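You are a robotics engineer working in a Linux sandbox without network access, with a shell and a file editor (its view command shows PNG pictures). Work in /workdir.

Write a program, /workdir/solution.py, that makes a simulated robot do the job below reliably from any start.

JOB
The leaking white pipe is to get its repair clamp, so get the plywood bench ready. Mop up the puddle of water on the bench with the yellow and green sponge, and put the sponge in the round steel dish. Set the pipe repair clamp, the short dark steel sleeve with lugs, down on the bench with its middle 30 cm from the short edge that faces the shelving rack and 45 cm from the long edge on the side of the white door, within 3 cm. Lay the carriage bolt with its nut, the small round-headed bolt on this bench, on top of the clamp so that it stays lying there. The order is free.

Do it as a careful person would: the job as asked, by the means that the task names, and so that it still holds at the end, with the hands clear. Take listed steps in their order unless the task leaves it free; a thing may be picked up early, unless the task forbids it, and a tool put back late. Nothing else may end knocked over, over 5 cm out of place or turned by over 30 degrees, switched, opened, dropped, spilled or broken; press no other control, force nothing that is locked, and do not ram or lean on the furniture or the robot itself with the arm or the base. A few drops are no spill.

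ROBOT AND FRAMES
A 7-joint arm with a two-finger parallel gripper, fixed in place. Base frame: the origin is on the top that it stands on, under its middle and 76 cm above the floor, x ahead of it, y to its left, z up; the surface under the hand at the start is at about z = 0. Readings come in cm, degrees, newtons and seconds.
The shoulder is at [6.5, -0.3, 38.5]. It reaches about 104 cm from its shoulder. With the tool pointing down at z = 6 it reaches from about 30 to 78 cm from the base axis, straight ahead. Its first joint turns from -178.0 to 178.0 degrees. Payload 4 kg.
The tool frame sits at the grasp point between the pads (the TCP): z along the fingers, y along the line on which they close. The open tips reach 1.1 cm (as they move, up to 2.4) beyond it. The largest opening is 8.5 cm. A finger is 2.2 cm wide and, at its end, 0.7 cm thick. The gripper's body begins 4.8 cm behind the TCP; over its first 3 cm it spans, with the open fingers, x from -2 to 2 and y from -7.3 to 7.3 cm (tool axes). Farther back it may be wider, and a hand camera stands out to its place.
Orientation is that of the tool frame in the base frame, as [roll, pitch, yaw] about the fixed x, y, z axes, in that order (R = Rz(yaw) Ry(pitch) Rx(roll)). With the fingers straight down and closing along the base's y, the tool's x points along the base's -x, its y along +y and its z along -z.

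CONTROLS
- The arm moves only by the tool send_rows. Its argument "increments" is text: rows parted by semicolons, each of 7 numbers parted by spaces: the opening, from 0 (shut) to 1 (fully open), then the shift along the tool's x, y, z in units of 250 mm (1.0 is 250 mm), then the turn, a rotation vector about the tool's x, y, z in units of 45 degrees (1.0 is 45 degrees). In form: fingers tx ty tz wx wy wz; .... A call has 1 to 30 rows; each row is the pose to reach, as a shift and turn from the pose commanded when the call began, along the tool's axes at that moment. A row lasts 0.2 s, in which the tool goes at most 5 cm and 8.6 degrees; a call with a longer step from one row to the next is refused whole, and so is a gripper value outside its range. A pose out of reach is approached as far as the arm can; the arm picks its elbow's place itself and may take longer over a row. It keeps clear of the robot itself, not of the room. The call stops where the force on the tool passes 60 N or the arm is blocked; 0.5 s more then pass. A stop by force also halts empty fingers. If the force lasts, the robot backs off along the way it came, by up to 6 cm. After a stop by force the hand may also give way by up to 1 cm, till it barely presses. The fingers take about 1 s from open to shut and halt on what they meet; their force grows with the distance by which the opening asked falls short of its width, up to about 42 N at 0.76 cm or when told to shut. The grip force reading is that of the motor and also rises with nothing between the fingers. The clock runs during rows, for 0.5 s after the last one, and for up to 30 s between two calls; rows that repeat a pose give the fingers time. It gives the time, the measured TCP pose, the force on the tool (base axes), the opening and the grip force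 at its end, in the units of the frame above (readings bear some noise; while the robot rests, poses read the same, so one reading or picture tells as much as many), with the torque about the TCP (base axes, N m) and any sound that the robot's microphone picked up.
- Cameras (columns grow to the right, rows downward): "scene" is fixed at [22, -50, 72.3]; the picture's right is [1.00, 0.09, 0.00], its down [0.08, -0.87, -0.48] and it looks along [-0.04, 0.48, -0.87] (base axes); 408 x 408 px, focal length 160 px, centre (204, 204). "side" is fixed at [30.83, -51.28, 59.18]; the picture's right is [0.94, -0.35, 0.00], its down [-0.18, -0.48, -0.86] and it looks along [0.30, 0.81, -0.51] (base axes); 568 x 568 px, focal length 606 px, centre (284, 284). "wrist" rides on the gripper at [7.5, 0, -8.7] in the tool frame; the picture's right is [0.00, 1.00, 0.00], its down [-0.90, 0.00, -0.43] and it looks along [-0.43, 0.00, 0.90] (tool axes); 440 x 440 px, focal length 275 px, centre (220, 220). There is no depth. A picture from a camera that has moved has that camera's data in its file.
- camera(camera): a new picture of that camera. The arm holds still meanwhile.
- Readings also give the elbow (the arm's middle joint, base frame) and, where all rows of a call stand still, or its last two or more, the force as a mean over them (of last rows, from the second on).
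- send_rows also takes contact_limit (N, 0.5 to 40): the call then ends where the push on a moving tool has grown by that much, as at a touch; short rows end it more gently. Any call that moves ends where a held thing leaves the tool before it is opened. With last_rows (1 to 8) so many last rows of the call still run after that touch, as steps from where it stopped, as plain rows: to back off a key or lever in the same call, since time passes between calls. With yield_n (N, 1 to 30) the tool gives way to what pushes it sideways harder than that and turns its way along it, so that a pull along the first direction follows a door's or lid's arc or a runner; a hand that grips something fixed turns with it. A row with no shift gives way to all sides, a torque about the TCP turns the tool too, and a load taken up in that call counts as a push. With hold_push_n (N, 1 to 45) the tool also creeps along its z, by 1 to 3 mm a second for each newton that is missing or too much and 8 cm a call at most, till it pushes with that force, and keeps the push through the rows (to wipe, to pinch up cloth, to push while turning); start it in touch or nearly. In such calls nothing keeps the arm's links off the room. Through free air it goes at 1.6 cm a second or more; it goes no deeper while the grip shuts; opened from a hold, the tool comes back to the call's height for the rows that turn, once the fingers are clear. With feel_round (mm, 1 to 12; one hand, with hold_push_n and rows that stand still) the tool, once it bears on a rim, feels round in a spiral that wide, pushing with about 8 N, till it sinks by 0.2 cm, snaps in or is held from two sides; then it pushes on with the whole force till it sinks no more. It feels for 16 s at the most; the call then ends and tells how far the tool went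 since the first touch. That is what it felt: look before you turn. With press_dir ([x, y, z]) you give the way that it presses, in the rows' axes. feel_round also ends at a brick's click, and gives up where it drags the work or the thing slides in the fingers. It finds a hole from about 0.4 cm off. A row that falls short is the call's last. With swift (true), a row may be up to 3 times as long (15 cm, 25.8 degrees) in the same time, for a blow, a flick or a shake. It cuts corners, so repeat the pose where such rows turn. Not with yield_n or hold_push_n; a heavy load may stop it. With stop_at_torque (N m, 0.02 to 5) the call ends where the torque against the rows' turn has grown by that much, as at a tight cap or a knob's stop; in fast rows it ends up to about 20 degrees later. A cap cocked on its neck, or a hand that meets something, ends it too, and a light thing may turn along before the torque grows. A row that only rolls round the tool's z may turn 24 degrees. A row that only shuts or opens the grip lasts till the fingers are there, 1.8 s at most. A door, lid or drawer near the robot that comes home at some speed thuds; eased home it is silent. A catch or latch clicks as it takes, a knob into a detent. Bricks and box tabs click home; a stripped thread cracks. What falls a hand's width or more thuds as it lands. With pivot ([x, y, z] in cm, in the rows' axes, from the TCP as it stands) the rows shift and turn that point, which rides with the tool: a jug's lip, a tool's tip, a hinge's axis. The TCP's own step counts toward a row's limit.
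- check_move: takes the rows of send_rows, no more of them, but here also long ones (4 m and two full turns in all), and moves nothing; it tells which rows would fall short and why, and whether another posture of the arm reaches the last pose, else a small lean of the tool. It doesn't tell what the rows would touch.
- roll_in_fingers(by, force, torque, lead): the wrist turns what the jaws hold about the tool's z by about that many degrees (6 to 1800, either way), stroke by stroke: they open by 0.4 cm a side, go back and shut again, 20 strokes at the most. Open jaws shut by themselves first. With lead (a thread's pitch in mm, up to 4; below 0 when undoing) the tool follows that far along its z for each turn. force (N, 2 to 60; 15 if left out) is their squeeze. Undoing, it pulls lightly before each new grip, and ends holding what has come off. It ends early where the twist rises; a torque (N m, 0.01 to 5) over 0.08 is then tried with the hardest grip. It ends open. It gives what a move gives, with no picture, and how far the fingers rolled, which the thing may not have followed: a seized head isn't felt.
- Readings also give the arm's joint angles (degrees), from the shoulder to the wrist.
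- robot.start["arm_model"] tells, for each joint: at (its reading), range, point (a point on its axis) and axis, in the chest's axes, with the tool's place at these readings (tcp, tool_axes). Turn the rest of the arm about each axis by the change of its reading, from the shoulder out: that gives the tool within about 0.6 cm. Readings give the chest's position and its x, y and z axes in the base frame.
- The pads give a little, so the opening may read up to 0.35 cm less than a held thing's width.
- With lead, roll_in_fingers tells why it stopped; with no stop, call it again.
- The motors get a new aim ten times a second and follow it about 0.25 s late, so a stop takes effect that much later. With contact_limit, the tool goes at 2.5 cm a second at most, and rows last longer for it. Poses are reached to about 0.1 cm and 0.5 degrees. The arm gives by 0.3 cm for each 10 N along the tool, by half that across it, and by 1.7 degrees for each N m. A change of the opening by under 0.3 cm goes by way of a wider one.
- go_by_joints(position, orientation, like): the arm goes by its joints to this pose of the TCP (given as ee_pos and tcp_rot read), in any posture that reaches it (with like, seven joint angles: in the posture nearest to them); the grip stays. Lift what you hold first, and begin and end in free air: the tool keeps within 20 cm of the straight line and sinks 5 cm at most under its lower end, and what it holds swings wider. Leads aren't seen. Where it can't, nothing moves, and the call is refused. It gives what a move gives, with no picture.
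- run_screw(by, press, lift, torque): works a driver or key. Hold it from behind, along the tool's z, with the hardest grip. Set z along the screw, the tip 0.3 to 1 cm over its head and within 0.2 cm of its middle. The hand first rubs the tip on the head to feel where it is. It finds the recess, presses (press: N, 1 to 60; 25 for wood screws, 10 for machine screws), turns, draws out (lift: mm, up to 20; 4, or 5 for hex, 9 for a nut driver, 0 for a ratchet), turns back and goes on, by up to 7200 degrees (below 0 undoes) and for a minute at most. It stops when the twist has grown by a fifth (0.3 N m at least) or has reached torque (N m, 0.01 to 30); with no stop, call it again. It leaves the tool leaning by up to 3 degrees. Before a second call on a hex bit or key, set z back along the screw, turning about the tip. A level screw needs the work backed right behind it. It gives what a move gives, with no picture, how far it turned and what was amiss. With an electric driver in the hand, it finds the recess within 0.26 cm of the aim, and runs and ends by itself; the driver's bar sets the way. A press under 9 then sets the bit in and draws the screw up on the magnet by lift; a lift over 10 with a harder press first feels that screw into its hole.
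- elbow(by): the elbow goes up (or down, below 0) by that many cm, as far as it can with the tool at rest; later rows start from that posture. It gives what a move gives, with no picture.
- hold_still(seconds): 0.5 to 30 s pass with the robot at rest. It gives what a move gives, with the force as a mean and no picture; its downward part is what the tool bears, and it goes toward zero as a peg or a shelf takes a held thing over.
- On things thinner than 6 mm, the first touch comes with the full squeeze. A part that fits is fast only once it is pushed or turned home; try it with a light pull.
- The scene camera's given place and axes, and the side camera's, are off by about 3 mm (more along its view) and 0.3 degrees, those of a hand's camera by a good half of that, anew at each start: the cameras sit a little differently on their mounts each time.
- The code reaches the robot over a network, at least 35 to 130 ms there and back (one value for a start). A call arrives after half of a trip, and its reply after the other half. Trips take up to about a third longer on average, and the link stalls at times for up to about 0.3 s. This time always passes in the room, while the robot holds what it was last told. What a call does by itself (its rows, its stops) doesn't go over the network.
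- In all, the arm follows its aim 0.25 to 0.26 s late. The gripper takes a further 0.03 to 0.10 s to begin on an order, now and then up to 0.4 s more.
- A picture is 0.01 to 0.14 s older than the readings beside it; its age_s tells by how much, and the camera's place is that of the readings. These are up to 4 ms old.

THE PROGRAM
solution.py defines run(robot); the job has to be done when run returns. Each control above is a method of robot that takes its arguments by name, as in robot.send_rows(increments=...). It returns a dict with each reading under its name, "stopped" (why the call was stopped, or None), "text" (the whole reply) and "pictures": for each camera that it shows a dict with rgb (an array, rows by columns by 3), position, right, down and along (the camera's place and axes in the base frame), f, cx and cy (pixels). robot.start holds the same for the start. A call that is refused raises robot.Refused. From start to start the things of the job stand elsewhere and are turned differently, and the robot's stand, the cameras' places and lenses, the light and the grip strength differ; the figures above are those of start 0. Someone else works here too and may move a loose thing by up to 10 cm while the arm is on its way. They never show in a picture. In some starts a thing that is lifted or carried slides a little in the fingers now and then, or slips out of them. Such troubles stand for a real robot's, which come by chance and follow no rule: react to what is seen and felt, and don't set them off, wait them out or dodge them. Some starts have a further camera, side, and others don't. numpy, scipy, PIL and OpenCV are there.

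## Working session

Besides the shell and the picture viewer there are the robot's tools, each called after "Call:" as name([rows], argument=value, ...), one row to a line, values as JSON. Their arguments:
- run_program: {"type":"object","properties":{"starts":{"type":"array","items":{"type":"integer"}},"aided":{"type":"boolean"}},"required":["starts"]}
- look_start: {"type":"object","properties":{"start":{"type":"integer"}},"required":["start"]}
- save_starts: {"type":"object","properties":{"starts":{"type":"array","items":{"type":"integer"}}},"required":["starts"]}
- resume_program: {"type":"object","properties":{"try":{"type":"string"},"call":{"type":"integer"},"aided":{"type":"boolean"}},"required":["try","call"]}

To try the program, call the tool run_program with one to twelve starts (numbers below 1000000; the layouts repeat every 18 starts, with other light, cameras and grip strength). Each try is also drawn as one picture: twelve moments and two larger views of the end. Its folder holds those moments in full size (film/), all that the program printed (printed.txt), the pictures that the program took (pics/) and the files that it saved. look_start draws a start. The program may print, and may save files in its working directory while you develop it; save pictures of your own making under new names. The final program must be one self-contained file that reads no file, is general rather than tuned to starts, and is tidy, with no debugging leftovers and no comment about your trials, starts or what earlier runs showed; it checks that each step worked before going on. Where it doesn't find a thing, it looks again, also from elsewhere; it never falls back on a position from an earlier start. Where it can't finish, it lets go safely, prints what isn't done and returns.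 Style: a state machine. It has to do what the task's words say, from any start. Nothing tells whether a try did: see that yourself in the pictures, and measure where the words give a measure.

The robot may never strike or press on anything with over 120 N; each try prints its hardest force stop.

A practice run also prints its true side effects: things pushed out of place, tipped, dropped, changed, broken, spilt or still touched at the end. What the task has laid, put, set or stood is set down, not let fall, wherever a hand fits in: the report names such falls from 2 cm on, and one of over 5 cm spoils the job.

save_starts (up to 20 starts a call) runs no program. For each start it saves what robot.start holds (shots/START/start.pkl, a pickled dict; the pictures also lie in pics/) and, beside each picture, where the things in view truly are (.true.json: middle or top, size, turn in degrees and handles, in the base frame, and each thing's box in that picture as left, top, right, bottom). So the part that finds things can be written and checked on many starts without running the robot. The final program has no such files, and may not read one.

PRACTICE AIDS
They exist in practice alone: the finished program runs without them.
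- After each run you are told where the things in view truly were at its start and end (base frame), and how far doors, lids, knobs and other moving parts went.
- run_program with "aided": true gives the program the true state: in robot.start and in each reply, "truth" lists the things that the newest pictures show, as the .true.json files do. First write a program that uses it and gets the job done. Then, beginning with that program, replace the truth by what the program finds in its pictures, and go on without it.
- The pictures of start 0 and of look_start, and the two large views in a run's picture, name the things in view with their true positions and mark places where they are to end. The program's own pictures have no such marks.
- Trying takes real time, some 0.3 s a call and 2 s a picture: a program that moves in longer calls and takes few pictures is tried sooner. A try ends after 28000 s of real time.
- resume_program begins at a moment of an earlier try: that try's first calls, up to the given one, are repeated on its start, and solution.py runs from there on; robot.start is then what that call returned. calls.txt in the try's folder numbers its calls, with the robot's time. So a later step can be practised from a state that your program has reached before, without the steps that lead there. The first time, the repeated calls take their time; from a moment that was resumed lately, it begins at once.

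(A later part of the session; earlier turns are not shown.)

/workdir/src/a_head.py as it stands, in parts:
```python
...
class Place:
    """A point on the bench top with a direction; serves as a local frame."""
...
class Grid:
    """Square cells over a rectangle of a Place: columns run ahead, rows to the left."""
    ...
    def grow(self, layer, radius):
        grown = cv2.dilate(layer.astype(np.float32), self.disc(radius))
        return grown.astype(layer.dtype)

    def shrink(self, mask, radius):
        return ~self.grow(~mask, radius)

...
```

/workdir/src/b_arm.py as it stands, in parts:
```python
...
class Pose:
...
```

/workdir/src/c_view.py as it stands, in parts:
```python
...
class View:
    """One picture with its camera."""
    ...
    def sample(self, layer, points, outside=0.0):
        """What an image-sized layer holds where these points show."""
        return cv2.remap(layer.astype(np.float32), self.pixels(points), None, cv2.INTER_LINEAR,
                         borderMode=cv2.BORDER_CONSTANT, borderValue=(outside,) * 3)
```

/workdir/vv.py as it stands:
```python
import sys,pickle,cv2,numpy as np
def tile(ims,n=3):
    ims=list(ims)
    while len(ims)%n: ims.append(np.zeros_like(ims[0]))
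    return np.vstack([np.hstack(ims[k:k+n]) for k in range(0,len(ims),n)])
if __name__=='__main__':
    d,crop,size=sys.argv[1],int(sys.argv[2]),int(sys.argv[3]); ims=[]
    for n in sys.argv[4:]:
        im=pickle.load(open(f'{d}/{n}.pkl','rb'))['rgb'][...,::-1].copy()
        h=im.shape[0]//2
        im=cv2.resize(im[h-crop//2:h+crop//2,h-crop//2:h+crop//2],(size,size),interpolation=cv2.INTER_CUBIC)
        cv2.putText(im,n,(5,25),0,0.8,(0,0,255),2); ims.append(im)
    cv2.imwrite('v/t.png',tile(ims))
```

View /workdir/v/t.png

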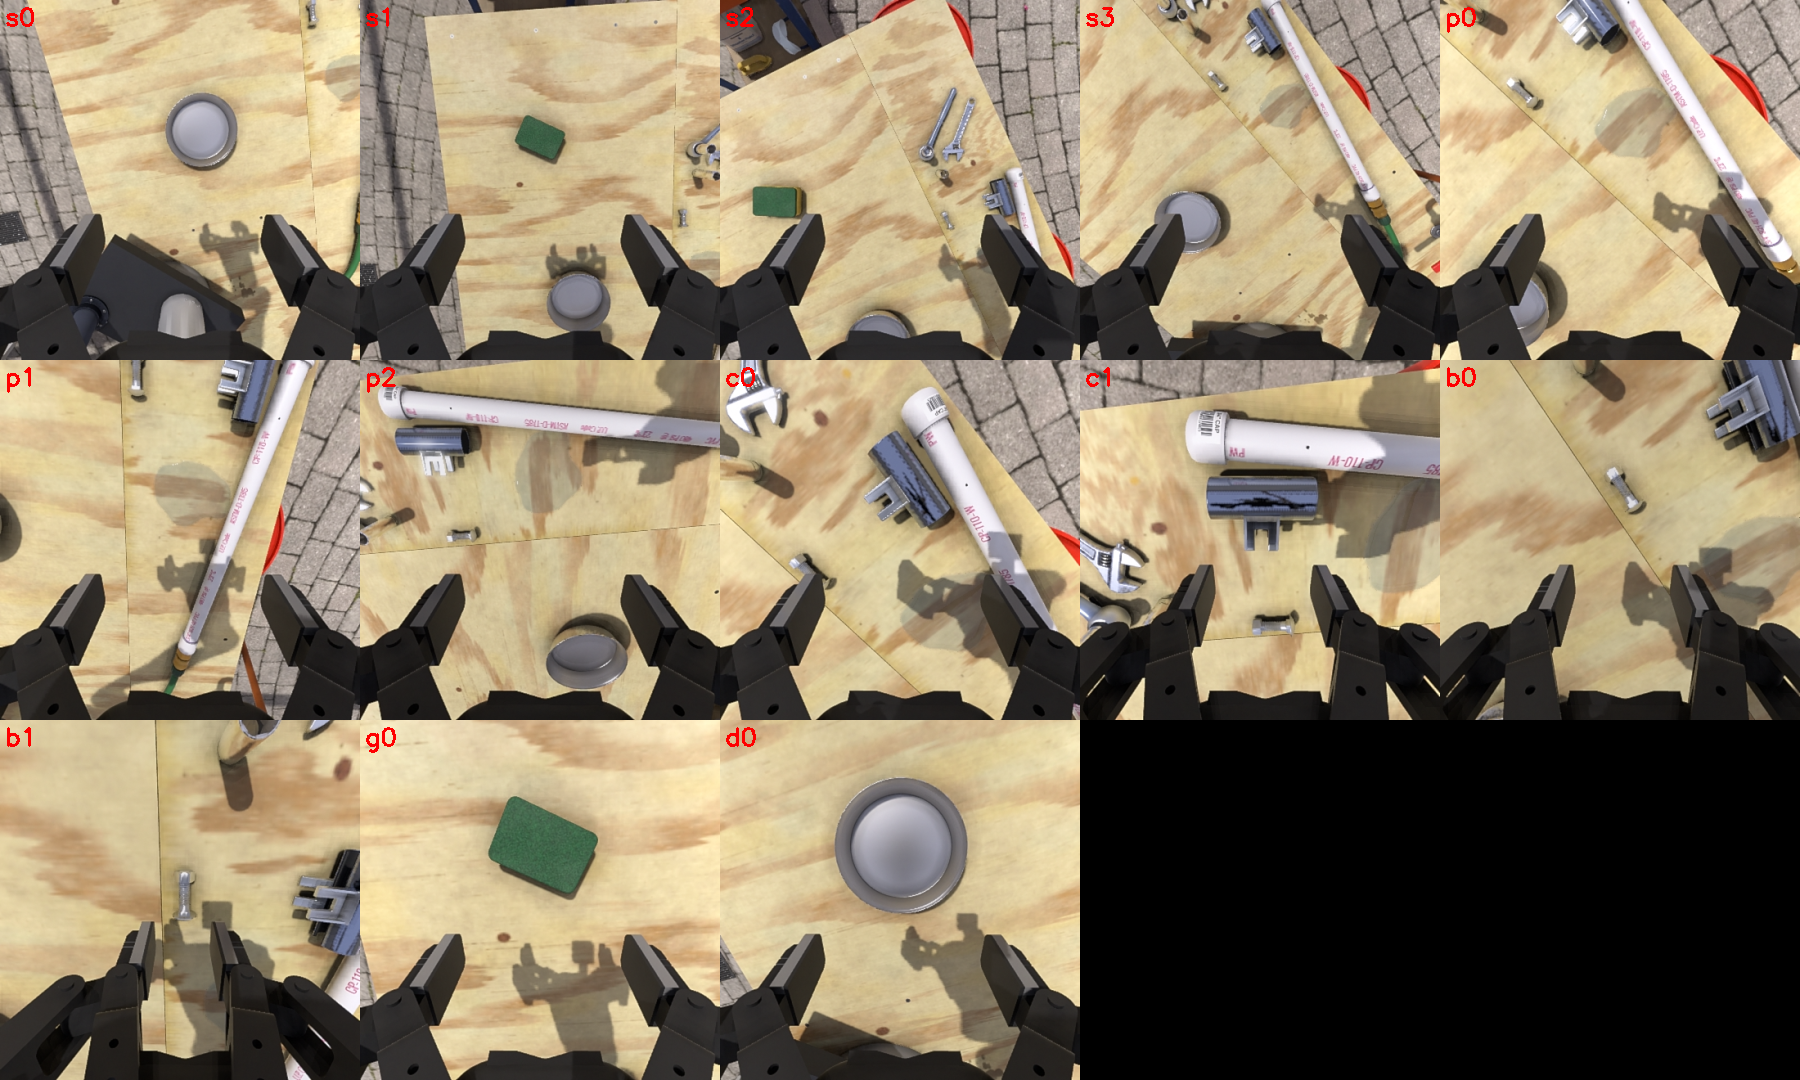

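Call:
run_program(starts=[18,19,21,22,23,24,25,26,27,29,30,34], aided=true)

```text
start 18: the program ran to its end; ended at 40 s after 32 calls; force stops 0; side effects: none; picture: runs/010_start18/film.png
truly, at the start (base frame, cm): sponge middle [53.5, 34.7, 1.6]; steel parts dish middle [45.0, 15.7, 2.1], turned 118.0 degrees; pipe repair clamp middle [77.0, 0.3, 0.5], turned -141.0 degrees; plywood bench top top [25.5, 11.3, 0.0], turned -135.0 degrees; carriage bolt middle [68.3, 9.0, 0.9], turned -135.0 degrees
truly, at the end (base frame, cm): sponge middle [53.5, 34.7, 1.6]; steel parts dish middle [45.0, 15.7, 2.1], turned 118.0 degrees; pipe repair clamp middle [77.0, 0.3, 0.5], turned -141.0 degrees; plywood bench top top [25.5, 11.3, 0.0], turned -135.0 degrees; carriage bolt middle [68.3, 9.0, 0.9], turned -135.0 degrees; 3/8 inch hex nut middle [69.5, 10.1, 0.7], turned -135.0 degrees; capped plastic pipe middle [62.9, -15.2, 1.7], turned -55.0 degrees; deep 9/16 inch socket middle [77.9, 14.2, 3.2], turned -123.0 degrees; pipe repair clamp sprung half middle [77.3, -0.1, 3.0], turned to 16.4 degrees (shut 0.0, open 60.0); short 5/8 inch socket middle [81.2, 18.8, 4.2], turned -135.0 degrees
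truly, parts that move: ratchet square drive turns from 0 (shut) to 360 (open) degrees: -0 at the start, -0 to -0 on the way, -0 at the end; wrench sliding jaw slides from 0 (shut) to 22 (open) mm: 20.5 at the start, 20.5 to 20.5 on the way, 20.5 at the end; wrench thumb screw turns from 0 (shut) to 2276 (open) degrees: 2170.6 at the start, 2170.6 to 2170.6 on the way, 2170.6 at the end; pipe repair clamp sprung half turns from 0 (shut) to 60 (open) degrees: 16.4 at the start, 16.4 to 16.4 on the way, 16.4 at the end; hose connector release collar slides from 0 (shut) to 4 (open) mm: -0 at the start, -0 to -0 on the way, -0 at the end; ratchet reversing lever turns from -25 (shut) to 25 (open) degrees: -25 at the start, -25 to -25 on the way, -25 at the end
{'s0': (16, 1, -1), 'p2': (34, -27, -31), 'c1': (30, -30, -41), 'd0': (10, -14, 15)}

start 19: the program ran to its end; ended at 39 s after 32 calls; force stops 0; side effects: none; picture: runs/010_start19/film.png
truly, at the start (base frame, cm): sponge middle [52.1, 52.5, 1.6]; steel parts dish middle [40.2, 28.1, 2.1], turned 103.0 degrees; pipe repair clamp middle [69.9, 7.4, 0.5], turned -141.0 degrees; plywood bench top top [18.4, 18.4, 0.0], turned -135.0 degrees; carriage bolt middle [61.3, 16.0, 0.9], turned -135.0 degrees; 3/8 inch hex nut middle [62.4, 17.2, 0.7], turned -135.0 degrees; pipe repair clamp sprung half middle [70.3, 7.0, 3.0], turned to 16.4 degrees (shut 0.0, open 60.0); deep 9/16 inch socket middle [70.9, 21.3, 3.2], turned -123.0 degrees; capped plastic pipe middle [55.8, -8.2, 1.7], turned -55.0 degrees; short 5/8 inch socket middle [74.2, 25.9, 4.2], turned -135.0 degrees; ratchet square drive middle [74.2, 25.9, 2.8], turned to -0.0 degrees (shut 0.0, open 360.0); wrench sliding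 jaw middle [76.0, 18.5, 0.6], slid to 2.05 (shut 0.0, open 2.2); wrench thumb screw middle [77.7, 19.9, 0.5], turned to 2170.6 degrees (shut 0.0, open 2276.0); ratchet wrench middle [81.1, 25.3, 1.1], turned -5.0 degrees; adjustable wrench middle [81.6, 19.8, 0.5], turned 177.0 degrees
truly, at the end (base frame, cm): sponge middle [52.1, 52.5, 1.6]; steel parts dish middle [40.2, 28.1, 2.1], turned 103.0 degrees; pipe repair clamp middle [69.9, 7.4, 0.5], turned -141.0 degrees; plywood bench top top [18.4, 18.4, 0.0], turned -135.0 degrees; carriage bolt middle [61.3, 16.0, 0.9], turned -135.0 degrees; 3/8 inch hex nut middle [62.4, 17.2, 0.7], turned -135.0 degrees; deep 9/16 inch socket middle [70.9, 21.3, 3.2], turned -123.0 degrees; short 5/8 inch socket middle [74.2, 25.9, 4.2], turned -135.0 degrees; ratchet square drive middle [74.2, 25.9, 2.8], turned to -0.0 degrees (shut 0.0, open 360.0); pipe repair clamp sprung half middle [70.3, 7.0, 3.0], turned to 16.4 degrees (shut 0.0, open 60.0); capped plastic pipe middle [55.8, -8.2, 1.7], turned -55.0 degrees; wrench sliding jaw middle [76.0, 18.5, 0.6], slid to 2.05 (shut 0.0, open 2.2)
truly, parts that move: pipe repair clamp sprung half turns from 0 (shut) to 60 (open) degrees: 16.4 at the start, 16.4 to 16.4 on the way, 16.4 at the end; ratchet square drive turns from 0 (shut) to 360 (open) degrees: -0 at the start, -0 to -0 on the way, -0 at the end; wrench sliding jaw slides from 0 (shut) to 22 (open) mm: 20.5 at the start, 20.5 to 20.5 on the way, 20.5 at the end; wrench thumb screw turns from 0 (shut) to 2276 (open) degrees: 2170.6 at the start, 2170.6 to 2170.6 on the way, 2170.6 at the end; hose connector release collar slides from 0 (shut) to 4 (open) mm: -0 at the start, -0 to -0 on the way, -0 at the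 end; ratchet reversing lever turns from -25 (shut) to 25 (open) degrees: -25 at the start, -25 to -25 on the way, -25 at the end
{'s0': (-45, -2, 4), 'p2': (-17, 13, -62), 'c1': (-13, 14, -67), 'd0': (-33, 41, -40)}

start 21: the program ran to its end; ended at 41 s after 32 calls; force stops 0; side effects: none; picture: runs/010_start21/film.png
truly, at the start (base frame, cm): sponge middle [60.9, 38.3, 1.6]; steel parts dish middle [45.4, 27.6, 2.1], turned -93.0 degrees; pipe repair clamp middle [80.5, 3.9, 0.5], turned -141.0 degrees; plywood bench top top [29.0, 14.9, 0.0], turned -135.0 degrees; carriage bolt middle [71.9, 12.5, 0.9], turned -135.0 degrees
truly, at the end (base frame, cm): sponge middle [60.9, 38.3, 1.6]; steel parts dish middle [45.4, 27.6, 2.1], turned -93.0 degrees; pipe repair clamp middle [80.5, 3.9, 0.5], turned -141.0 degrees; plywood bench top top [29.0, 14.9, 0.0], turned -135.0 degrees; carriage bolt middle [71.9, 12.5, 0.9], turned -135.0 degrees; 3/8 inch hex nut middle [73.0, 13.7, 0.7], turned -135.0 degrees; deep 9/16 inch socket middle [81.5, 17.7, 3.2], turned -123.0 degrees
truly, parts that move: ratchet square drive turns from 0 (shut) to 360 (open) degrees: -0 at the start, -0 to -0 on the way, -0 at the end; wrench sliding jaw slides from 0 (shut) to 22 (open) mm: 20.5 at the start, 20.5 to 20.5 on the way, 20.5 at the end; wrench thumb screw turns from 0 (shut) to 2276 (open) degrees: 2170.6 at the start, 2170.6 to 2170.6 on the way, 2170.6 at the end; pipe repair clamp sprung half turns from 0 (shut) to 60 (open) degrees: 16.4 at the start, 16.4 to 16.4 on the way, 16.4 at the end; hose connector release collar slides from 0 (shut) to 4 (open) mm: -0 at the start, -0 to -0 on the way, -0 at the end; ratchet reversing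 lever turns from -25 (shut) to 25 (open) degrees: -25 at the start, -25 to -25 on the way, -25 at the end
{'s0': (-3, 0, 0), 'p2': (15, -11, -43), 'c1': (15, -11, -54), 'd0': (-4, 5, -5)}

start 22: the program ran to its end; ended at 45 s after 32 calls; force stops 0; side effects: none; picture: runs/010_start22/film.png
truly, at the start (base frame, cm): sponge middle [68.8, 49.6, 1.6]; steel parts dish middle [52.2, 21.8, 2.1], turned 12.0 degrees; pipe repair clamp middle [80.5, 3.9, 0.5], turned -141.0 degrees; plywood bench top top [29.0, 14.9, 0.0], turned -135.0 degrees; carriage bolt middle [71.9, 12.5, 0.9], turned -135.0 degrees; 3/8 inch hex nut middle [73.0, 13.7, 0.7], turned -135.0 degrees; capped plastic pipe middle [66.4, -11.7, 1.7], turned -55.0 degrees; pipe repair clamp sprung half middle [80.9, 3.4, 3.0], turned to 16.4 degrees (shut 0.0, open 60.0); deep 9/16 inch socket middle [81.5, 17.7, 3.2], turned -123.0 degrees; short 5/8 inch socket middle [84.8, 22.3, 4.2], turned -135.0 degrees; ratchet square drive middle [84.8, 22.3, 2.8], turned to -0.0 degrees (shut 0.0, open 360.0); wrench sliding jaw middle [86.6, 15.0, 0.6], slid to 2.05 (shut 0.0, open 2.2); hose connector release collar middle [45.7, -26.0, 1.7], slid to -0.0 (shut 0.0, open 0.4); hose quick connector middle [44.5, -26.8, 1.7], turned -56.0 degrees; wrench thumb screw middle [88.3, 16.4, 0.5], turned to 2170.6 degrees (shut 0.0, open 2276.0)
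truly, at the end (base frame, cm): sponge middle [68.8, 49.6, 1.6]; steel parts dish middle [52.2, 21.8, 2.1], turned 12.0 degrees; pipe repair clamp middle [80.5, 3.9, 0.5], turned -141.0 degrees; plywood bench top top [29.0, 14.9, 0.0], turned -135.0 degrees; carriage bolt middle [71.9, 12.5, 0.9], turned -135.0 degrees; 3/8 inch hex nut middle [73.0, 13.7, 0.7], turned -135.0 degrees; deep 9/16 inch socket middle [81.5, 17.7, 3.2], turned -123.0 degrees; short 5/8 inch socket middle [84.8, 22.3, 4.2], turned -135.0 degrees; pipe repair clamp sprung half middle [80.9, 3.4, 3.0], turned to 16.4 degrees (shut 0.0, open 60.0); ratchet square drive middle [84.8, 22.3, 2.8], turned to -0.0 degrees (shut 0.0, open 360.0); capped plastic pipe middle [66.4, -11.7, 1.7], turned -55.0 degrees; wrench sliding jaw middle [86.6, 15.0, 0.6], slid to 2.05 (shut 0.0, open 2.2)
truly, parts that move: pipe repair clamp sprung half turns from 0 (shut) to 60 (open) degrees: 16.4 at the start, 16.4 to 16.4 on the way, 16.4 at the end; ratchet square drive turns from 0 (shut) to 360 (open) degrees: -0 at the start, -0 to -0 on the way, -0 at the end; wrench sliding jaw slides from 0 (shut) to 22 (open) mm: 20.5 at the start, 20.5 to 20.5 on the way, 20.5 at the end; hose connector release collar slides from 0 (shut) to 4 (open) mm: -0 at the start, -0 to -0 on the way, -0 at the end; wrench thumb screw turns from 0 (shut) to 2276 (open) degrees: 2170.6 at the start, 2170.6 to 2170.6 on the way, 2170.6 at the end; ratchet reversing lever turns from -25 (shut) to 25 (open) degrees: -25 at the start, -25 to -25 on the way, -25 at the end
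{'s0': (-38, -4, 5), 'p2': (-16, 14, -59), 'c1': (-14, 17, -60), 'd0': (-31, 36, -34)}

start 23: the program ran to its end; ended at 41 s after 32 calls; force stops 0; side effects: none; picture: runs/010_start23/film.png
truly, at the start (base frame, cm): sponge middle [55.6, 37.8, 1.6]; steel parts dish middle [35.5, 25.9, 2.1], turned 28.0 degrees; pipe repair clamp middle [80.5, 3.8, 0.5], turned -141.0 degrees; plywood bench top top [29.0, 14.8, 0.0], turned -135.0 degrees; carriage bolt middle [71.9, 12.5, 0.9], turned -135.0 degrees; capped plastic pipe middle [66.4, -11.7, 1.7], turned -55.0 degrees; red supply valve lever middle [40.6, -34.9, 13.1], turned to 0.0 degrees (shut 0.0, open 90.0); hose connector release collar middle [45.6, -26.0, 1.7], slid to -0.0 (shut 0.0, open 0.4); hose quick connector middle [44.5, -26.8, 1.7], turned -56.0 degrees; pipe repair clamp sprung half middle [80.9, 3.4, 3.0], turned to 16.4 degrees (shut 0.0, open 60.0); 3/8 inch hex nut middle [73.0, 13.7, 0.7], turned -135.0 degrees
truly, at the end (base frame, cm): sponge middle [55.6, 37.8, 1.6]; steel parts dish middle [35.5, 25.9, 2.1], turned 28.0 degrees; pipe repair clamp middle [80.5, 3.8, 0.5], turned -141.0 degrees; plywood bench top top [29.0, 14.8, 0.0], turned -135.0 degrees; carriage bolt middle [71.9, 12.5, 0.9], turned -135.0 degrees
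truly, parts that move: red supply valve lever turns from 0 (shut) to 90 (open) degrees: 0 at the start, 0 to 0 on the way, 0 at the end; hose connector release collar slides from 0 (shut) to 4 (open) mm: -0 at the start, -0 to -0 on the way, -0 at the end; pipe repair clamp sprung half turns from 0 (shut) to 60 (open) degrees: 16.4 at the start, 16.4 to 16.4 on the way, 16.4 at the end; ratchet square drive turns from 0 (shut) to 360 (open) degrees: -0 at the start, -0 to -0 on the way, -0 at the end; wrench sliding jaw slides from 0 (shut) to 22 (open) mm: 20.5 at the start, 20.5 to 20.5 on the way, 20.5 at the end; wrench thumb screw turns from 0 (shut) to 2276 (open) degrees: 2170.6 at the start, 2170.6 to 2170.6 on the way, 2170.6 at the end; ratchet reversing lever turns from -25 (shut) to 25 (open) degrees: -25 at the start, -25 to -25 on the way, -25 at the end
{'s0': (10, 0, 0), 'p2': (28, -22, -36), 'c1': (26, -22, -51), 'd0': (5, -4, 4)}

start 24: the program ran to its end; ended at 43 s after 32 calls; force stops 0; side effects: none; picture: runs/010_start24/film.png
truly, at the start (base frame, cm): sponge middle [69.1, 35.6, 1.6]; steel parts dish middle [39.3, 39.3, 2.1], turned -149.0 degrees; pipe repair clamp middle [77.0, 7.4, 0.5], turned -141.0 degrees; plywood bench top top [25.5, 18.4, 0.0], turned -135.0 degrees; carriage bolt middle [68.3, 16.0, 0.9], turned -135.0 degrees; red supply valve lever middle [37.0, -31.4, 13.1], turned to 0.0 degrees (shut 0.0, open 90.0); hose connector release collar middle [42.1, -22.5, 1.7], slid to -0.0 (shut 0.0, open 0.4); hose quick connector middle [41.0, -23.3, 1.7], turned -56.0 degrees; capped plastic pipe middle [62.9, -8.2, 1.7], turned -55.0 degrees; blue bleed cock middle [26.1, -44.5, 12.5],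 turned to 0.0 degrees (shut 0.0, open 90.0); pipe repair clamp sprung half middle [77.3, 7.0, 3.0], turned to 16.4 degrees (shut 0.0, open 60.0)
truly, at the end (base frame, cm): sponge middle [69.1, 35.6, 1.6]; steel parts dish middle [39.3, 39.3, 2.1], turned -149.0 degrees; pipe repair clamp middle [77.0, 7.4, 0.5], turned -141.0 degrees; plywood bench top top [25.5, 18.4, 0.0], turned -135.0 degrees; carriage bolt middle [68.3, 16.0, 0.9], turned -135.0 degrees; 3/8 inch hex nut middle [69.5, 17.2, 0.7], turned -135.0 degrees
truly, parts that move: red supply valve lever turns from 0 (shut) to 90 (open) degrees: 0 at the start, 0 to 0 on the way, 0 at the end; hose connector release collar slides from 0 (shut) to 4 (open) mm: -0 at the start, -0 to -0 on the way, -0 at the end; blue bleed cock turns from 0 (shut) to 90 (open) degrees: 0 at the start, 0 to 0 on the way, 0 at the end; pipe repair clamp sprung half turns from 0 (shut) to 60 (open) degrees: 16.4 at the start, 16.4 to 16.4 on the way, 16.4 at the end; ratchet square drive turns from 0 (shut) to 360 (open) degrees: -0 at the start, -0 to -0 on the way, -0 at the end; wrench sliding jaw slides from 0 (shut) to 22 (open) mm: 20.5 at the start, 20.5 to 20.5 on the way, 20.5 at the end; wrench thumb screw turns from 0 (shut) to 2276 (open) degrees: 2170.6 at the start, 2170.6 to 2170.6 on the way, 2170.6 at the end; ratchet reversing lever turns from -25 (shut) to 25 (open) degrees: -25 at the start, -25 to -25 on the way, -25 at the end
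{'s0': (-18, 1, -1), 'p2': (3, -3, -48), 'c1': (4, -4, -56), 'd0': (-17, 22, -20)}

start 25: the program ran to its end; ended at 43 s after 33 calls; force stops 0; side effects: none; picture: runs/010_start25/film.png
truly, at the start (base frame, cm): sponge middle [54.4, 47.4, 1.6]; steel parts dish middle [19.7, 20.9, 2.1], turned 4.0 degrees; pipe repair clamp middle [69.9, 7.4, 0.5], turned -141.0 degrees; plywood bench top top [18.4, 18.4, 0.0], turned -135.0 degrees; carriage bolt middle [61.3, 16.0, 0.9], turned -135.0 degrees; red supply valve lever middle [30.0, -31.4, 13.1], turned to 0.0 degrees (shut 0.0, open 90.0); hose connector release collar middle [35.0, -22.5, 1.7], slid to -0.0 (shut 0.0, open 0.4); capped plastic pipe middle [55.8, -8.2, 1.7], turned -55.0 degrees; hose quick connector middle [33.9, -23.3, 1.7], turned -56.0 degrees; blue bleed cock middle [19.0, -44.5, 12.5], turned to 0.0 degrees (shut 0.0, open 90.0)
truly, at the end (base frame, cm): sponge middle [54.4, 47.4, 1.6]; steel parts dish middle [19.7, 20.9, 2.1], turned 4.0 degrees; pipe repair clamp middle [69.9, 7.4, 0.5], turned -141.0 degrees; plywood bench top top [18.4, 18.4, 0.0], turned -135.0 degrees; carriage bolt middle [61.3, 16.0, 0.9], turned -135.0 degrees
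truly, parts that move: red supply valve lever turns from 0 (shut) to 90 (open) degrees: 0 at the start, 0 to 0 on the way, 0 at the end; hose connector release collar slides from 0 (shut) to 4 (open) mm: -0 at the start, -0 to -0 on the way, -0 at the end; blue bleed cock turns from 0 (shut) to 90 (open) degrees: 0 at the start, 0 to 0 on the way, 0 at the end; ratchet square drive turns from 0 (shut) to 360 (open) degrees: -0 at the start, -0 to -0 on the way, -0 at the end; wrench sliding jaw slides from 0 (shut) to 22 (open) mm: 20.5 at the start, 20.5 to 20.5 on the way, 20.5 at the end; wrench thumb screw turns from 0 (shut) to 2276 (open) degrees: 2170.6 at the start, 2170.6 to 2170.6 on the way, 2170.6 at the end; pipe repair clamp sprung half turns from 0 (shut) to 60 (open) degrees: 16.4 at the start, 16.4 to 16.4 on the way, 16.4 at the end; ratchet reversing lever turns from -25 (shut) to 25 (open) degrees: -25 at the start, -25 to -25 on the way, -25 at the end
{'s0': (-24, -1, 2), 'p2': (0, 0, -50), 'c1': (2, -2, -57), 'd0': (-34, 16, -17)}

start 26: the program ran to its end; ended at 46 s after 33 calls; force stops 0; side effects: none; picture: runs/010_start26/film.png
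truly, at the start (base frame, cm): sponge middle [72.5, 46.8, 1.6]; steel parts dish middle [27.4, 14.7, 2.1], turned -156.0 degrees; pipe repair clamp middle [66.4, 3.9, 0.5], turned -141.0 degrees; plywood bench top top [14.8, 14.9, 0.0], turned -135.0 degrees; carriage bolt middle [57.7, 12.5, 0.9], turned -135.0 degrees; capped plastic pipe middle [52.3, -11.7, 1.7], turned -55.0 degrees; pipe repair clamp sprung half middle [66.7, 3.4, 3.0], turned to 16.4 degrees (shut 0.0, open 60.0); 3/8 inch hex nut middle [58.9, 13.7, 0.7], turned -135.0 degrees; deep 9/16 inch socket middle [67.3, 17.7, 3.2], turned -123.0 degrees; wrench sliding jaw middle [72.5, 15.0, 0.6], slid to 2.05 (shut 0.0, open 2.2); wrench thumb screw middle [74.2, 16.4, 0.5], turned to 2170.6 degrees (shut 0.0, open 2276.0); adjustable wrench middle [78.1, 16.3, 0.5], turned 177.0 degrees; short 5/8 inch socket middle [70.6, 22.3, 4.2], turned -135.0 degrees; ratchet square drive middle [70.6, 22.3, 2.8], turned to -0.0 degrees (shut 0.0, open 360.0); hose connector release collar middle [31.5, -26.0, 1.7], slid to -0.0 (shut 0.0, open 0.4); orange bucket middle [50.4, -10.0, -20.7], turned -173.0 degrees
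truly, at the end (base frame, cm): sponge middle [72.5, 46.8, 1.6]; steel parts dish middle [27.4, 14.7, 2.1], turned -156.0 degrees; pipe repair clamp middle [66.4, 3.9, 0.5], turned -141.0 degrees; plywood bench top top [14.8, 14.9, 0.0], turned -135.0 degrees; carriage bolt middle [57.7, 12.5, 0.9], turned -135.0 degrees; 3/8 inch hex nut middle [58.9, 13.7, 0.7], turned -135.0 degrees; capped plastic pipe middle [52.3, -11.7, 1.7], turned -55.0 degrees; deep 9/16 inch socket middle [67.3, 17.7, 3.2], turned -123.0 degrees; pipe repair clamp sprung half middle [66.7, 3.4, 3.0], turned to 16.4 degrees (shut 0.0, open 60.0)
truly, parts that move: pipe repair clamp sprung half turns from 0 (shut) to 60 (open) degrees: 16.4 at the start, 16.4 to 16.4 on the way, 16.4 at the end; wrench sliding jaw slides from 0 (shut) to 22 (open) mm: 20.5 at the start, 20.5 to 20.5 on the way, 20.5 at the end; wrench thumb screw turns from 0 (shut) to 2276 (open) degrees: 2170.6 at the start, 2170.6 to 2170.6 on the way, 2170.6 at the end; ratchet square drive turns from 0 (shut) to 360 (open) degrees: -0 at the start, -0 to -0 on the way, -0 at the end; hose connector release collar slides from 0 (shut) to 4 (open) mm: -0 at the start, -0 to -0 on the way, -0 at the end; ratchet reversing lever turns from -25 (shut) to 25 (open) degrees: -25 at the start, -25 to -25 on the way, -25 at the end
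{'s0': (-4, 0, 0), 'p2': (21, -14, -36), 'c1': (20, -21, -42), 'd0': (-7, 3, -4)}

start 27: the program ran to its end; ended at 40 s after 32 calls; force stops 0; side effects: none; picture: runs/010_start27/film.png
truly, at the start (base frame, cm): sponge middle [50.1, 57.6, 1.6]; steel parts dish middle [45.5, 31.1, 2.1], turned -157.0 degrees; pipe repair clamp middle [73.5, -3.2, 0.5], turned -141.0 degrees; plywood bench top top [21.9, 7.8, 0.0], turned -135.0 degrees; carriage bolt middle [64.8, 5.4, 0.9], turned -135.0 degrees; 3/8 inch hex nut middle [66.0, 6.6, 0.7], turned -135.0 degrees; short 5/8 inch socket middle [77.7, 15.2, 4.2], turned -135.0 degrees; deep 9/16 inch socket middle [74.4, 10.7, 3.2], turned -123.0 degrees
truly, at the end (base frame, cm): sponge middle [50.1, 57.6, 1.6]; steel parts dish middle [45.5, 31.1, 2.1], turned -157.0 degrees; pipe repair clamp middle [73.5, -3.2, 0.5], turned -141.0 degrees; plywood bench top top [21.9, 7.8, 0.0], turned -135.0 degrees; carriage bolt middle [64.8, 5.4, 0.9], turned -135.0 degrees; 3/8 inch hex nut middle [66.0, 6.6, 0.7], turned -135.0 degrees; deep 9/16 inch socket middle [74.4, 10.7, 3.2], turned -123.0 degrees; short 5/8 inch socket middle [77.7, 15.2, 4.2], turned -135.0 degrees; ratchet square drive middle [77.7, 15.2, 2.8], turned to -0.0 degrees (shut 0.0, open 360.0)
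truly, parts that move: ratchet square drive turns from 0 (shut) to 360 (open) degrees: -0 at the start, -0 to -0 on the way, -0 at the end; wrench thumb screw turns from 0 (shut) to 2276 (open) degrees: 2170.6 at the start, 2170.6 to 2170.6 on the way, 2170.6 at the end; wrench sliding jaw slides from 0 (shut) to 22 (open) mm: 20.5 at the start, 20.5 to 20.5 on the way, 20.5 at the end; pipe repair clamp sprung half turns from 0 (shut) to 60 (open) degrees: 16.4 at the start, 16.4 to 16.4 on the way, 16.4 at the end; hose connector release collar slides from 0 (shut) to 4 (open) mm: -0 at the start, -0 to -0 on the way, -0 at the end; ratchet reversing lever turns from -25 (shut) to 25 (open) degrees: -25 at the start, -25 to -25 on the way, -25 at the end
{'s0': (5, 0, 0), 'p2': (27, -20, -35), 'c1': (23, -23, -37), 'd0': (-1, 0, 0)}

start 29: the program ran to its end; ended at 41 s after 32 calls; force stops 0; side effects: none; picture: runs/010_start29/film.png
truly, at the start (base frame, cm): sponge middle [70.8, 50.5, 1.6]; steel parts dish middle [42.4, 24.2, 2.1], turned -99.0 degrees; pipe repair clamp middle [77.0, 7.4, 0.5], turned -141.0 degrees; plywood bench top top [25.5, 18.4, 0.0], turned -135.0 degrees; carriage bolt middle [68.3, 16.0, 0.9], turned -135.0 degrees; capped plastic pipe middle [62.9, -8.2, 1.7], turned -55.0 degrees; pipe repair clamp sprung half middle [77.3, 7.0, 3.0], turned to 16.4 degrees (shut 0.0, open 60.0); 3/8 inch hex nut middle [69.5, 17.2, 0.7], turned -135.0 degrees; hose connector release collar middle [42.1, -22.5, 1.7], slid to -0.0 (shut 0.0, open 0.4); hose quick connector middle [41.0, -23.3, 1.7], turned -56.0 degrees; deep 9/16 inch socket middle [77.9, 21.3, 3.2], turned -123.0 degrees; red supply valve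 lever middle [37.0, -31.4, 13.1], turned to 0.0 degrees (shut 0.0, open 90.0); wrench sliding jaw middle [83.1, 18.5, 0.6], slid to 2.05 (shut 0.0, open 2.2); short 5/8 inch socket middle [81.2, 25.9, 4.2], turned -135.0 degrees; ratchet square drive middle [81.2, 25.9, 2.8], turned to -0.0 degrees (shut 0.0, open 360.0); orange bucket middle [61.0, -6.4, -20.7], turned -173.0 degrees
truly, at the end (base frame, cm): sponge middle [70.8, 50.5, 1.6]; steel parts dish middle [42.4, 24.2, 2.1], turned -99.0 degrees; pipe repair clamp middle [77.0, 7.4, 0.5], turned -141.0 degrees; plywood bench top top [25.5, 18.4, 0.0], turned -135.0 degrees; carriage bolt middle [68.3, 16.0, 0.9], turned -135.0 degrees; 3/8 inch hex nut middle [69.5, 17.2, 0.7], turned -135.0 degrees; capped plastic pipe middle [62.9, -8.2, 1.7], turned -55.0 degrees; deep 9/16 inch socket middle [77.9, 21.3, 3.2], turned -123.0 degrees
truly, parts that move: pipe repair clamp sprung half turns from 0 (shut) to 60 (open) degrees: 16.4 at the start, 16.4 to 16.4 on the way, 16.4 at the end; hose connector release collar slides from 0 (shut) to 4 (open) mm: -0 at the start, -0 to -0 on the way, -0 at the end; red supply valve lever turns from 0 (shut) to 90 (open) degrees: 0 at the start, 0 to 0 on the way, 0 at the end; wrench sliding jaw slides from 0 (shut) to 22 (open) mm: 20.5 at the start, 20.5 to 20.5 on the way, 20.5 at the end; ratchet square drive turns from 0 (shut) to 360 (open) degrees: -0 at the start, -0 to -0 on the way, -0 at the end; wrench thumb screw turns from 0 (shut) to 2276 (open) degrees: 2170.6 at the start, 2170.6 to 2170.6 on the way, 2170.6 at the end; ratchet reversing lever turns from -25 (shut) to 25 (open) degrees: -25 at the start, -25 to -25 on the way, -25 at the end
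{'s0': (-40, 4, -4), 'p2': (-13, 10, -58), 'c1': (-11, 11, -62), 'd0': (-28, 36, -36)}

start 30: the program ran to its end; ended at 44 s after 32 calls; force stops 0; side effects: none; picture: runs/010_start30/film.png
truly, at the start (base frame, cm): sponge middle [21.0, 86.1, 1.6]; steel parts dish middle [19.8, 21.8, 2.1], turned -179.0 degrees; pipe repair clamp middle [54.2, 49.7, 0.5], turned -96.0 degrees; plywood bench top top [10.0, 21.0, 0.0], turned -90.0 degrees; carriage bolt middle [42.0, 49.6, 0.9], turned -90.0 degrees; 3/8 inch hex nut middle [42.0, 51.3, 0.7], turned -90.0 degrees; deep 9/16 inch socket middle [45.1, 60.1, 3.2], turned -78.0 degrees; short 5/8 inch socket middle [44.2, 65.7, 4.2], turned -90.0 degrees; ratchet square drive middle [44.2, 65.7, 2.8], turned to -0.0 degrees (shut 0.0, open 360.0)
truly, at the end (base frame, cm): sponge middle [21.0, 86.1, 1.6]; steel parts dish middle [19.8, 21.8, 2.1], turned -179.0 degrees; pipe repair clamp middle [54.2, 49.7, 0.5], turned -96.0 degrees; plywood bench top top [10.0, 21.0, 0.0], turned -90.0 degrees; carriage bolt middle [42.0, 49.6, 0.9], turned -90.0 degrees; hose connector release collar middle [50.7, 3.9, 1.7], slid to -0.0 (shut 0.0, open 0.4); capped plastic pipe middle [55.3, 28.7, 1.7], turned -10.0 degrees; hose quick connector middle [50.4, 2.5, 1.7], turned -11.0 degrees; 3/8 inch hex nut middle [42.0, 51.3, 0.7], turned -90.0 degrees; red supply valve lever middle [53.4, -6.0, 13.1], turned to 0.0 degrees (shut 0.0, open 90.0)
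truly, parts that move: ratchet square drive turns from 0 (shut) to 360 (open) degrees: -0 at the start, -0 to -0 on the way, -0 at the end; wrench thumb screw turns from 0 (shut) to 2276 (open) degrees: 2170.6 at the start, 2170.6 to 2170.6 on the way, 2170.6 at the end; wrench sliding jaw slides from 0 (shut) to 22 (open) mm: 20.5 at the start, 20.5 to 20.5 on the way, 20.5 at the end; pipe repair clamp sprung half turns from 0 (shut) to 60 (open) degrees: 16.4 at the start, 16.4 to 16.4 on the way, 16.4 at the end; hose connector release collar slides from 0 (shut) to 4 (open) mm: -0 at the start, -0 to -0 on the way, -0 at the end; ratchet reversing lever turns from -25 (shut) to 25 (open) degrees: -25 at the start, -25 to -25 on the way, -25 at the end; red supply valve lever turns from 0 (shut) to 90 (open) degrees: 0 at the start, 0 to 0 on the way, 0 at the end
{'s0': (1, 0, 0), 'p2': (8, -5, -46), 'c1': (6, -6, -50), 'd0': (-15, 6, -6)}

start 34: the program ran to its end; ended at 43 s after 32 calls; force stops 0; side effects: none; picture: runs/010_start34/film.png
truly, at the start (base frame, cm): sponge middle [65.6, 61.2, 1.6]; steel parts dish middle [29.9, 8.3, 2.1], turned 33.0 degrees; pipe repair clamp middle [73.5, 3.9, 0.5], turned -141.0 degrees; plywood bench top top [21.9, 14.9, 0.0], turned -135.0 degrees; carriage bolt middle [64.8, 12.5, 0.9], turned -135.0 degrees; 3/8 inch hex nut middle [66.0, 13.7, 0.7], turned -135.0 degrees; deep 9/16 inch socket middle [74.4, 17.7, 3.2], turned -123.0 degrees; short 5/8 inch socket middle [77.7, 22.3, 4.2], turned -135.0 degrees; ratchet square drive middle [77.7, 22.3, 2.8], turned to -0.0 degrees (shut 0.0, open 360.0)
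truly, at the end (base frame, cm): sponge middle [65.6, 61.2, 1.6]; steel parts dish middle [29.9, 8.3, 2.1], turned 33.0 degrees; pipe repair clamp middle [73.5, 3.9, 0.5], turned -141.0 degrees; plywood bench top top [21.9, 14.9, 0.0], turned -135.0 degrees; carriage bolt middle [64.8, 12.5, 0.9], turned -135.0 degrees; capped plastic pipe middle [59.3, -11.7, 1.7], turned -55.0 degrees; 3/8 inch hex nut middle [66.0, 13.7, 0.7], turned -135.0 degrees; hose connector release collar middle [38.6, -26.0, 1.7], slid to -0.0 (shut 0.0, open 0.4); hose quick connector middle [37.4, -26.8, 1.7], turned -56.0 degrees
truly, parts that move: ratchet square drive turns from 0 (shut) to 360 (open) degrees: -0 at the start, -0 to -0 on the way, -0 at the end; wrench sliding jaw slides from 0 (shut) to 22 (open) mm: 20.5 at the start, 20.5 to 20.5 on the way, 20.5 at the end; wrench thumb screw turns from 0 (shut) to 2276 (open) degrees: 2170.6 at the start, 2170.6 to 2170.6 on the way, 2170.6 at the end; pipe repair clamp sprung half turns from 0 (shut) to 60 (open) degrees: 16.4 at the start, 16.4 to 16.4 on the way, 16.4 at the end; hose connector release collar slides from 0 (shut) to 4 (open) mm: -0 at the start, -0 to -0 on the way, -0 at the end; ratchet reversing lever turns from -25 (shut) to 25 (open) degrees: -25 at the start, -25 to -25 on the way, -25 at the end
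{'s0': (-6, 0, 0), 'p2': (15, -11, -41), 'c1': (14, -14, -48), 'd0': (-6, 3, -3)}
```

```bash
cd /workdir; cat > dev.py <<'E'
import glob,pickle,os,sys
exec(''.join(open(f).read() for f in sorted(glob.glob('/workdir/src/[a-f]_*.py'))))
from vv import tile
def load():
    D={}
    for f in sorted(glob.glob('/workdir/runs/0[01]*/data.pkl')):
        d=pickle.load(open(f,'rb')); n=int(f.split('start')[1].split('/')[0])
        T={t['name']:t for v in d.values() for t in v['truth']}
        b=T['plywood bench top']
        V={k:View(v['pic'],Pose(v['at'],v['axes']) if k!='scene' else None,v['width']) for k,v in d.items() if k!='start'}
        V['scene0']=View(d['start']['pictures']['scene'])
        D[n]=(V,T,Place(np.array(b['top']),b['yaw']+180))
    return dict(sorted(D.items()))
def u8(x,lo=0,hi=255):
    x=np.clip((np.nan_to_num(x)-lo)/(hi-lo)*255,0,255).astype('u1')
    return np.ascontiguousarray(x[...,::-1] if x.ndim==3 else np.dstack([x]*3))
def lab(im,t):
    im=im.copy(); cv2.putText(im,str(t),(3,16),0,.55,(0,0,255),2); return im
E
cat > d2.py <<'E'
from dev import *
ims=[]
for n,(V,T,B) in load().items():
    g=Grid(B,(4,34),(-52,-29),0.15); v=V['p2']
    im=v.sample(v.rgb,g.points)[::-1]
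    L=np.log(cv2.GaussianBlur(im,(0,0),1.2)+4)
    ref=np.median(L.reshape(-1,3),0); L=L-ref
    print(n,np.exp(ref).round(),end='; ')
    ims+=[lab(u8(im),n),u8(L[...,2]-L[...,1]*1.5+L[...,0]*.5,-.15,.35)]
cv2.imwrite('v/t.png',tile(ims,8))
E
python3 d2.py
```

```text
18 [246. 222. 166.]; 19 [219. 196. 146.]; 20 [204. 184. 144.]; 21 [241. 218. 147.]; 22 [236. 211. 160.]; 23 [242. 215. 163.]; 24 [234. 211. 160.]; 25 [197. 176. 131.]; 26 [240. 217. 164.]; 27 [219. 202. 159.]; 29 [232. 214. 163.]; 30 [209. 188. 139.]; 31 [244. 217. 162.]; 34 [233. 205. 156.]; 35 [191. 173. 130.]; 
```

View /workdir/v/t.png

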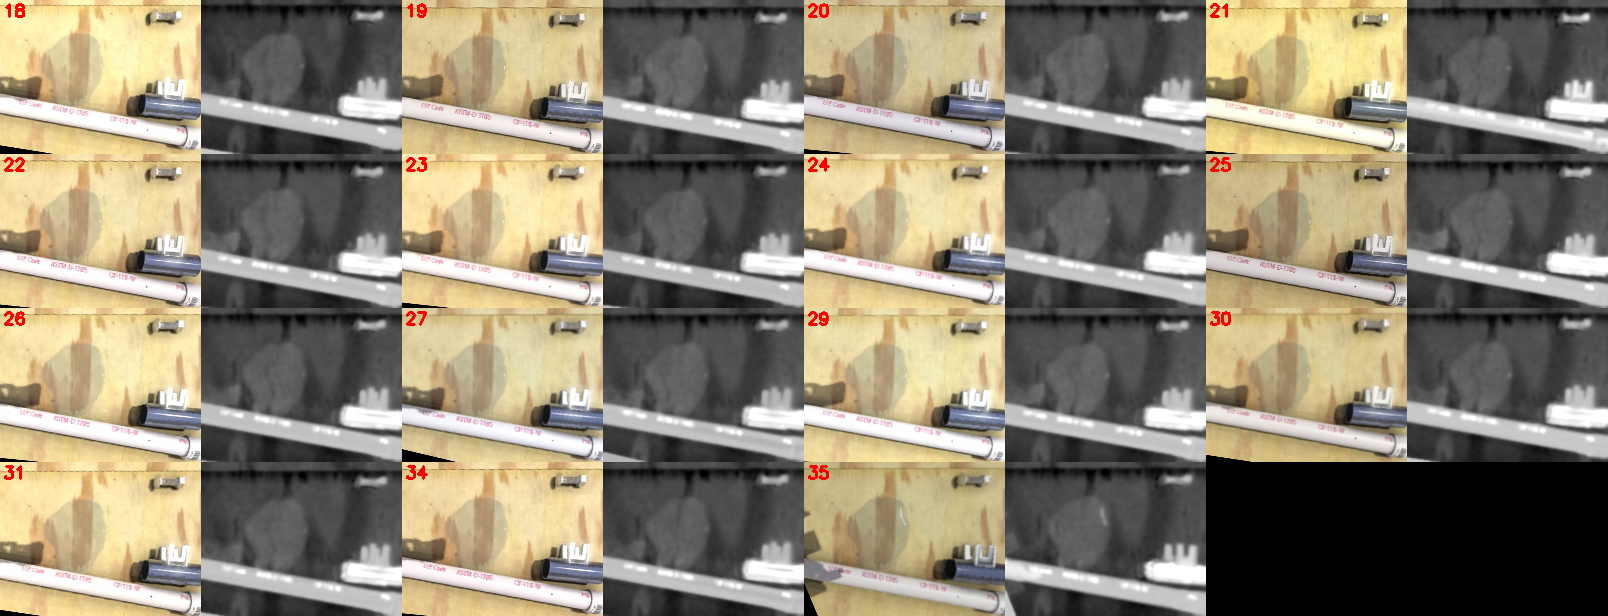

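```bash
cd /workdir; cat > d2.py <<'E'
from dev import *
D=load()
acc=[]
for n,(V,T,B) in D.items():
    g=Grid(B,(0,34),(-50,-22),0.1); v=V['p2']; im=v.sample(v.rgb,g.points); acc.append(im/np.median(im.reshape(-1,3),0))
m=np.median(acc,0)*[220,200,150]
L=np.log(cv2.GaussianBlur(m,(0,0),1.5)+1); L-=np.median(L.reshape(-1,3),0)
w=-2.2*L[...,0]+1.0*L[...,1]+0.5*L[...,2]
poly=np.array([(10.4,-39.3),(11.5,-37.5),(13,-35.6),(15,-34.2),(17,-33.9),(18.6,-34.8),(19.2,-37),(19.2,-40),(18,-42.5),(16,-44),(14,-43.8),(12,-42),(10.6,-40.5)])
P=np.round((poly-[0,-50])/.1).astype('i4'); mask=cv2.fillPoly(np.zeros(g.shape,'u1'),[P],1)>0
a=u8(m); cv2.polylines(a,[P],True,(255,0,0))
pos=g.shrink(mask,.6); neg=~g.grow(mask,.8)&(g.left>-42+(10-g.ahead)*.17)&(g.ahead<22)
X1=[];X0=[]
for n,(V,T,B) in D.items():
    g=Grid(B,(0,34),(-50,-22),0.1)
    for k in ('p0','p1','p2','s3'):
        v=V[k]; im=v.sample(cv2.GaussianBlur(v.rgb,(0,0),1),g.points); L=np.log(im+4); ok=im[...,0]>0.62*np.percentile(im[...,0],80); L-=np.median(L[neg&ok],0)
        X1.append(L[pos&ok][::17]);X0.append(L[neg&ok][::17])
X1=np.vstack(X1);X0=np.vstack(X0)
w=np.linalg.solve(np.cov(X1.T)+np.cov(X0.T),X1.mean(0)-X0.mean(0)); w/=w@(X1.mean(0)-X0.mean(0))
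print(w,X1.mean(0),X0.mean(0),(X1@w).std(),(X0@w).std(),np.percentile(X1@w,[1,5,50,95]),np.percentile(X0@w,[5,50,95,99]))
ims=[]
for n in (18,21,25,27,35):
  V,T,B=D[n]; g=Grid(B,(0,34),(-50,-22),0.1)
  for k in ('p0','p1','s3'):
        v=V[k]; im=v.sample(cv2.GaussianBlur(v.rgb,(0,0),1),g.points); L=np.log(im+4); ok=im[...,0]>0.62*np.percentile(im[...,0],80); L-=np.median(L[neg&ok],0)
        ims.append(lab(u8(L@w,-.5,2)[::-1],f'{n}{k}'))
cv2.imwrite('v/t.png',tile([a[::-1]]+ims,4))
E
python3 d2.py
```

```text
[-5.77597316 -2.32868319  4.13114196] [-0.22342154 -0.25446135 -0.21562642] [-0.01305298 -0.02629667 -0.03494844] 0.1626374699724509 0.20092901852242626 [0.52428177 0.73303687 0.99815899 1.23633462] [-0.29631776 -0.00747172  0.19933592  0.74945777]
```

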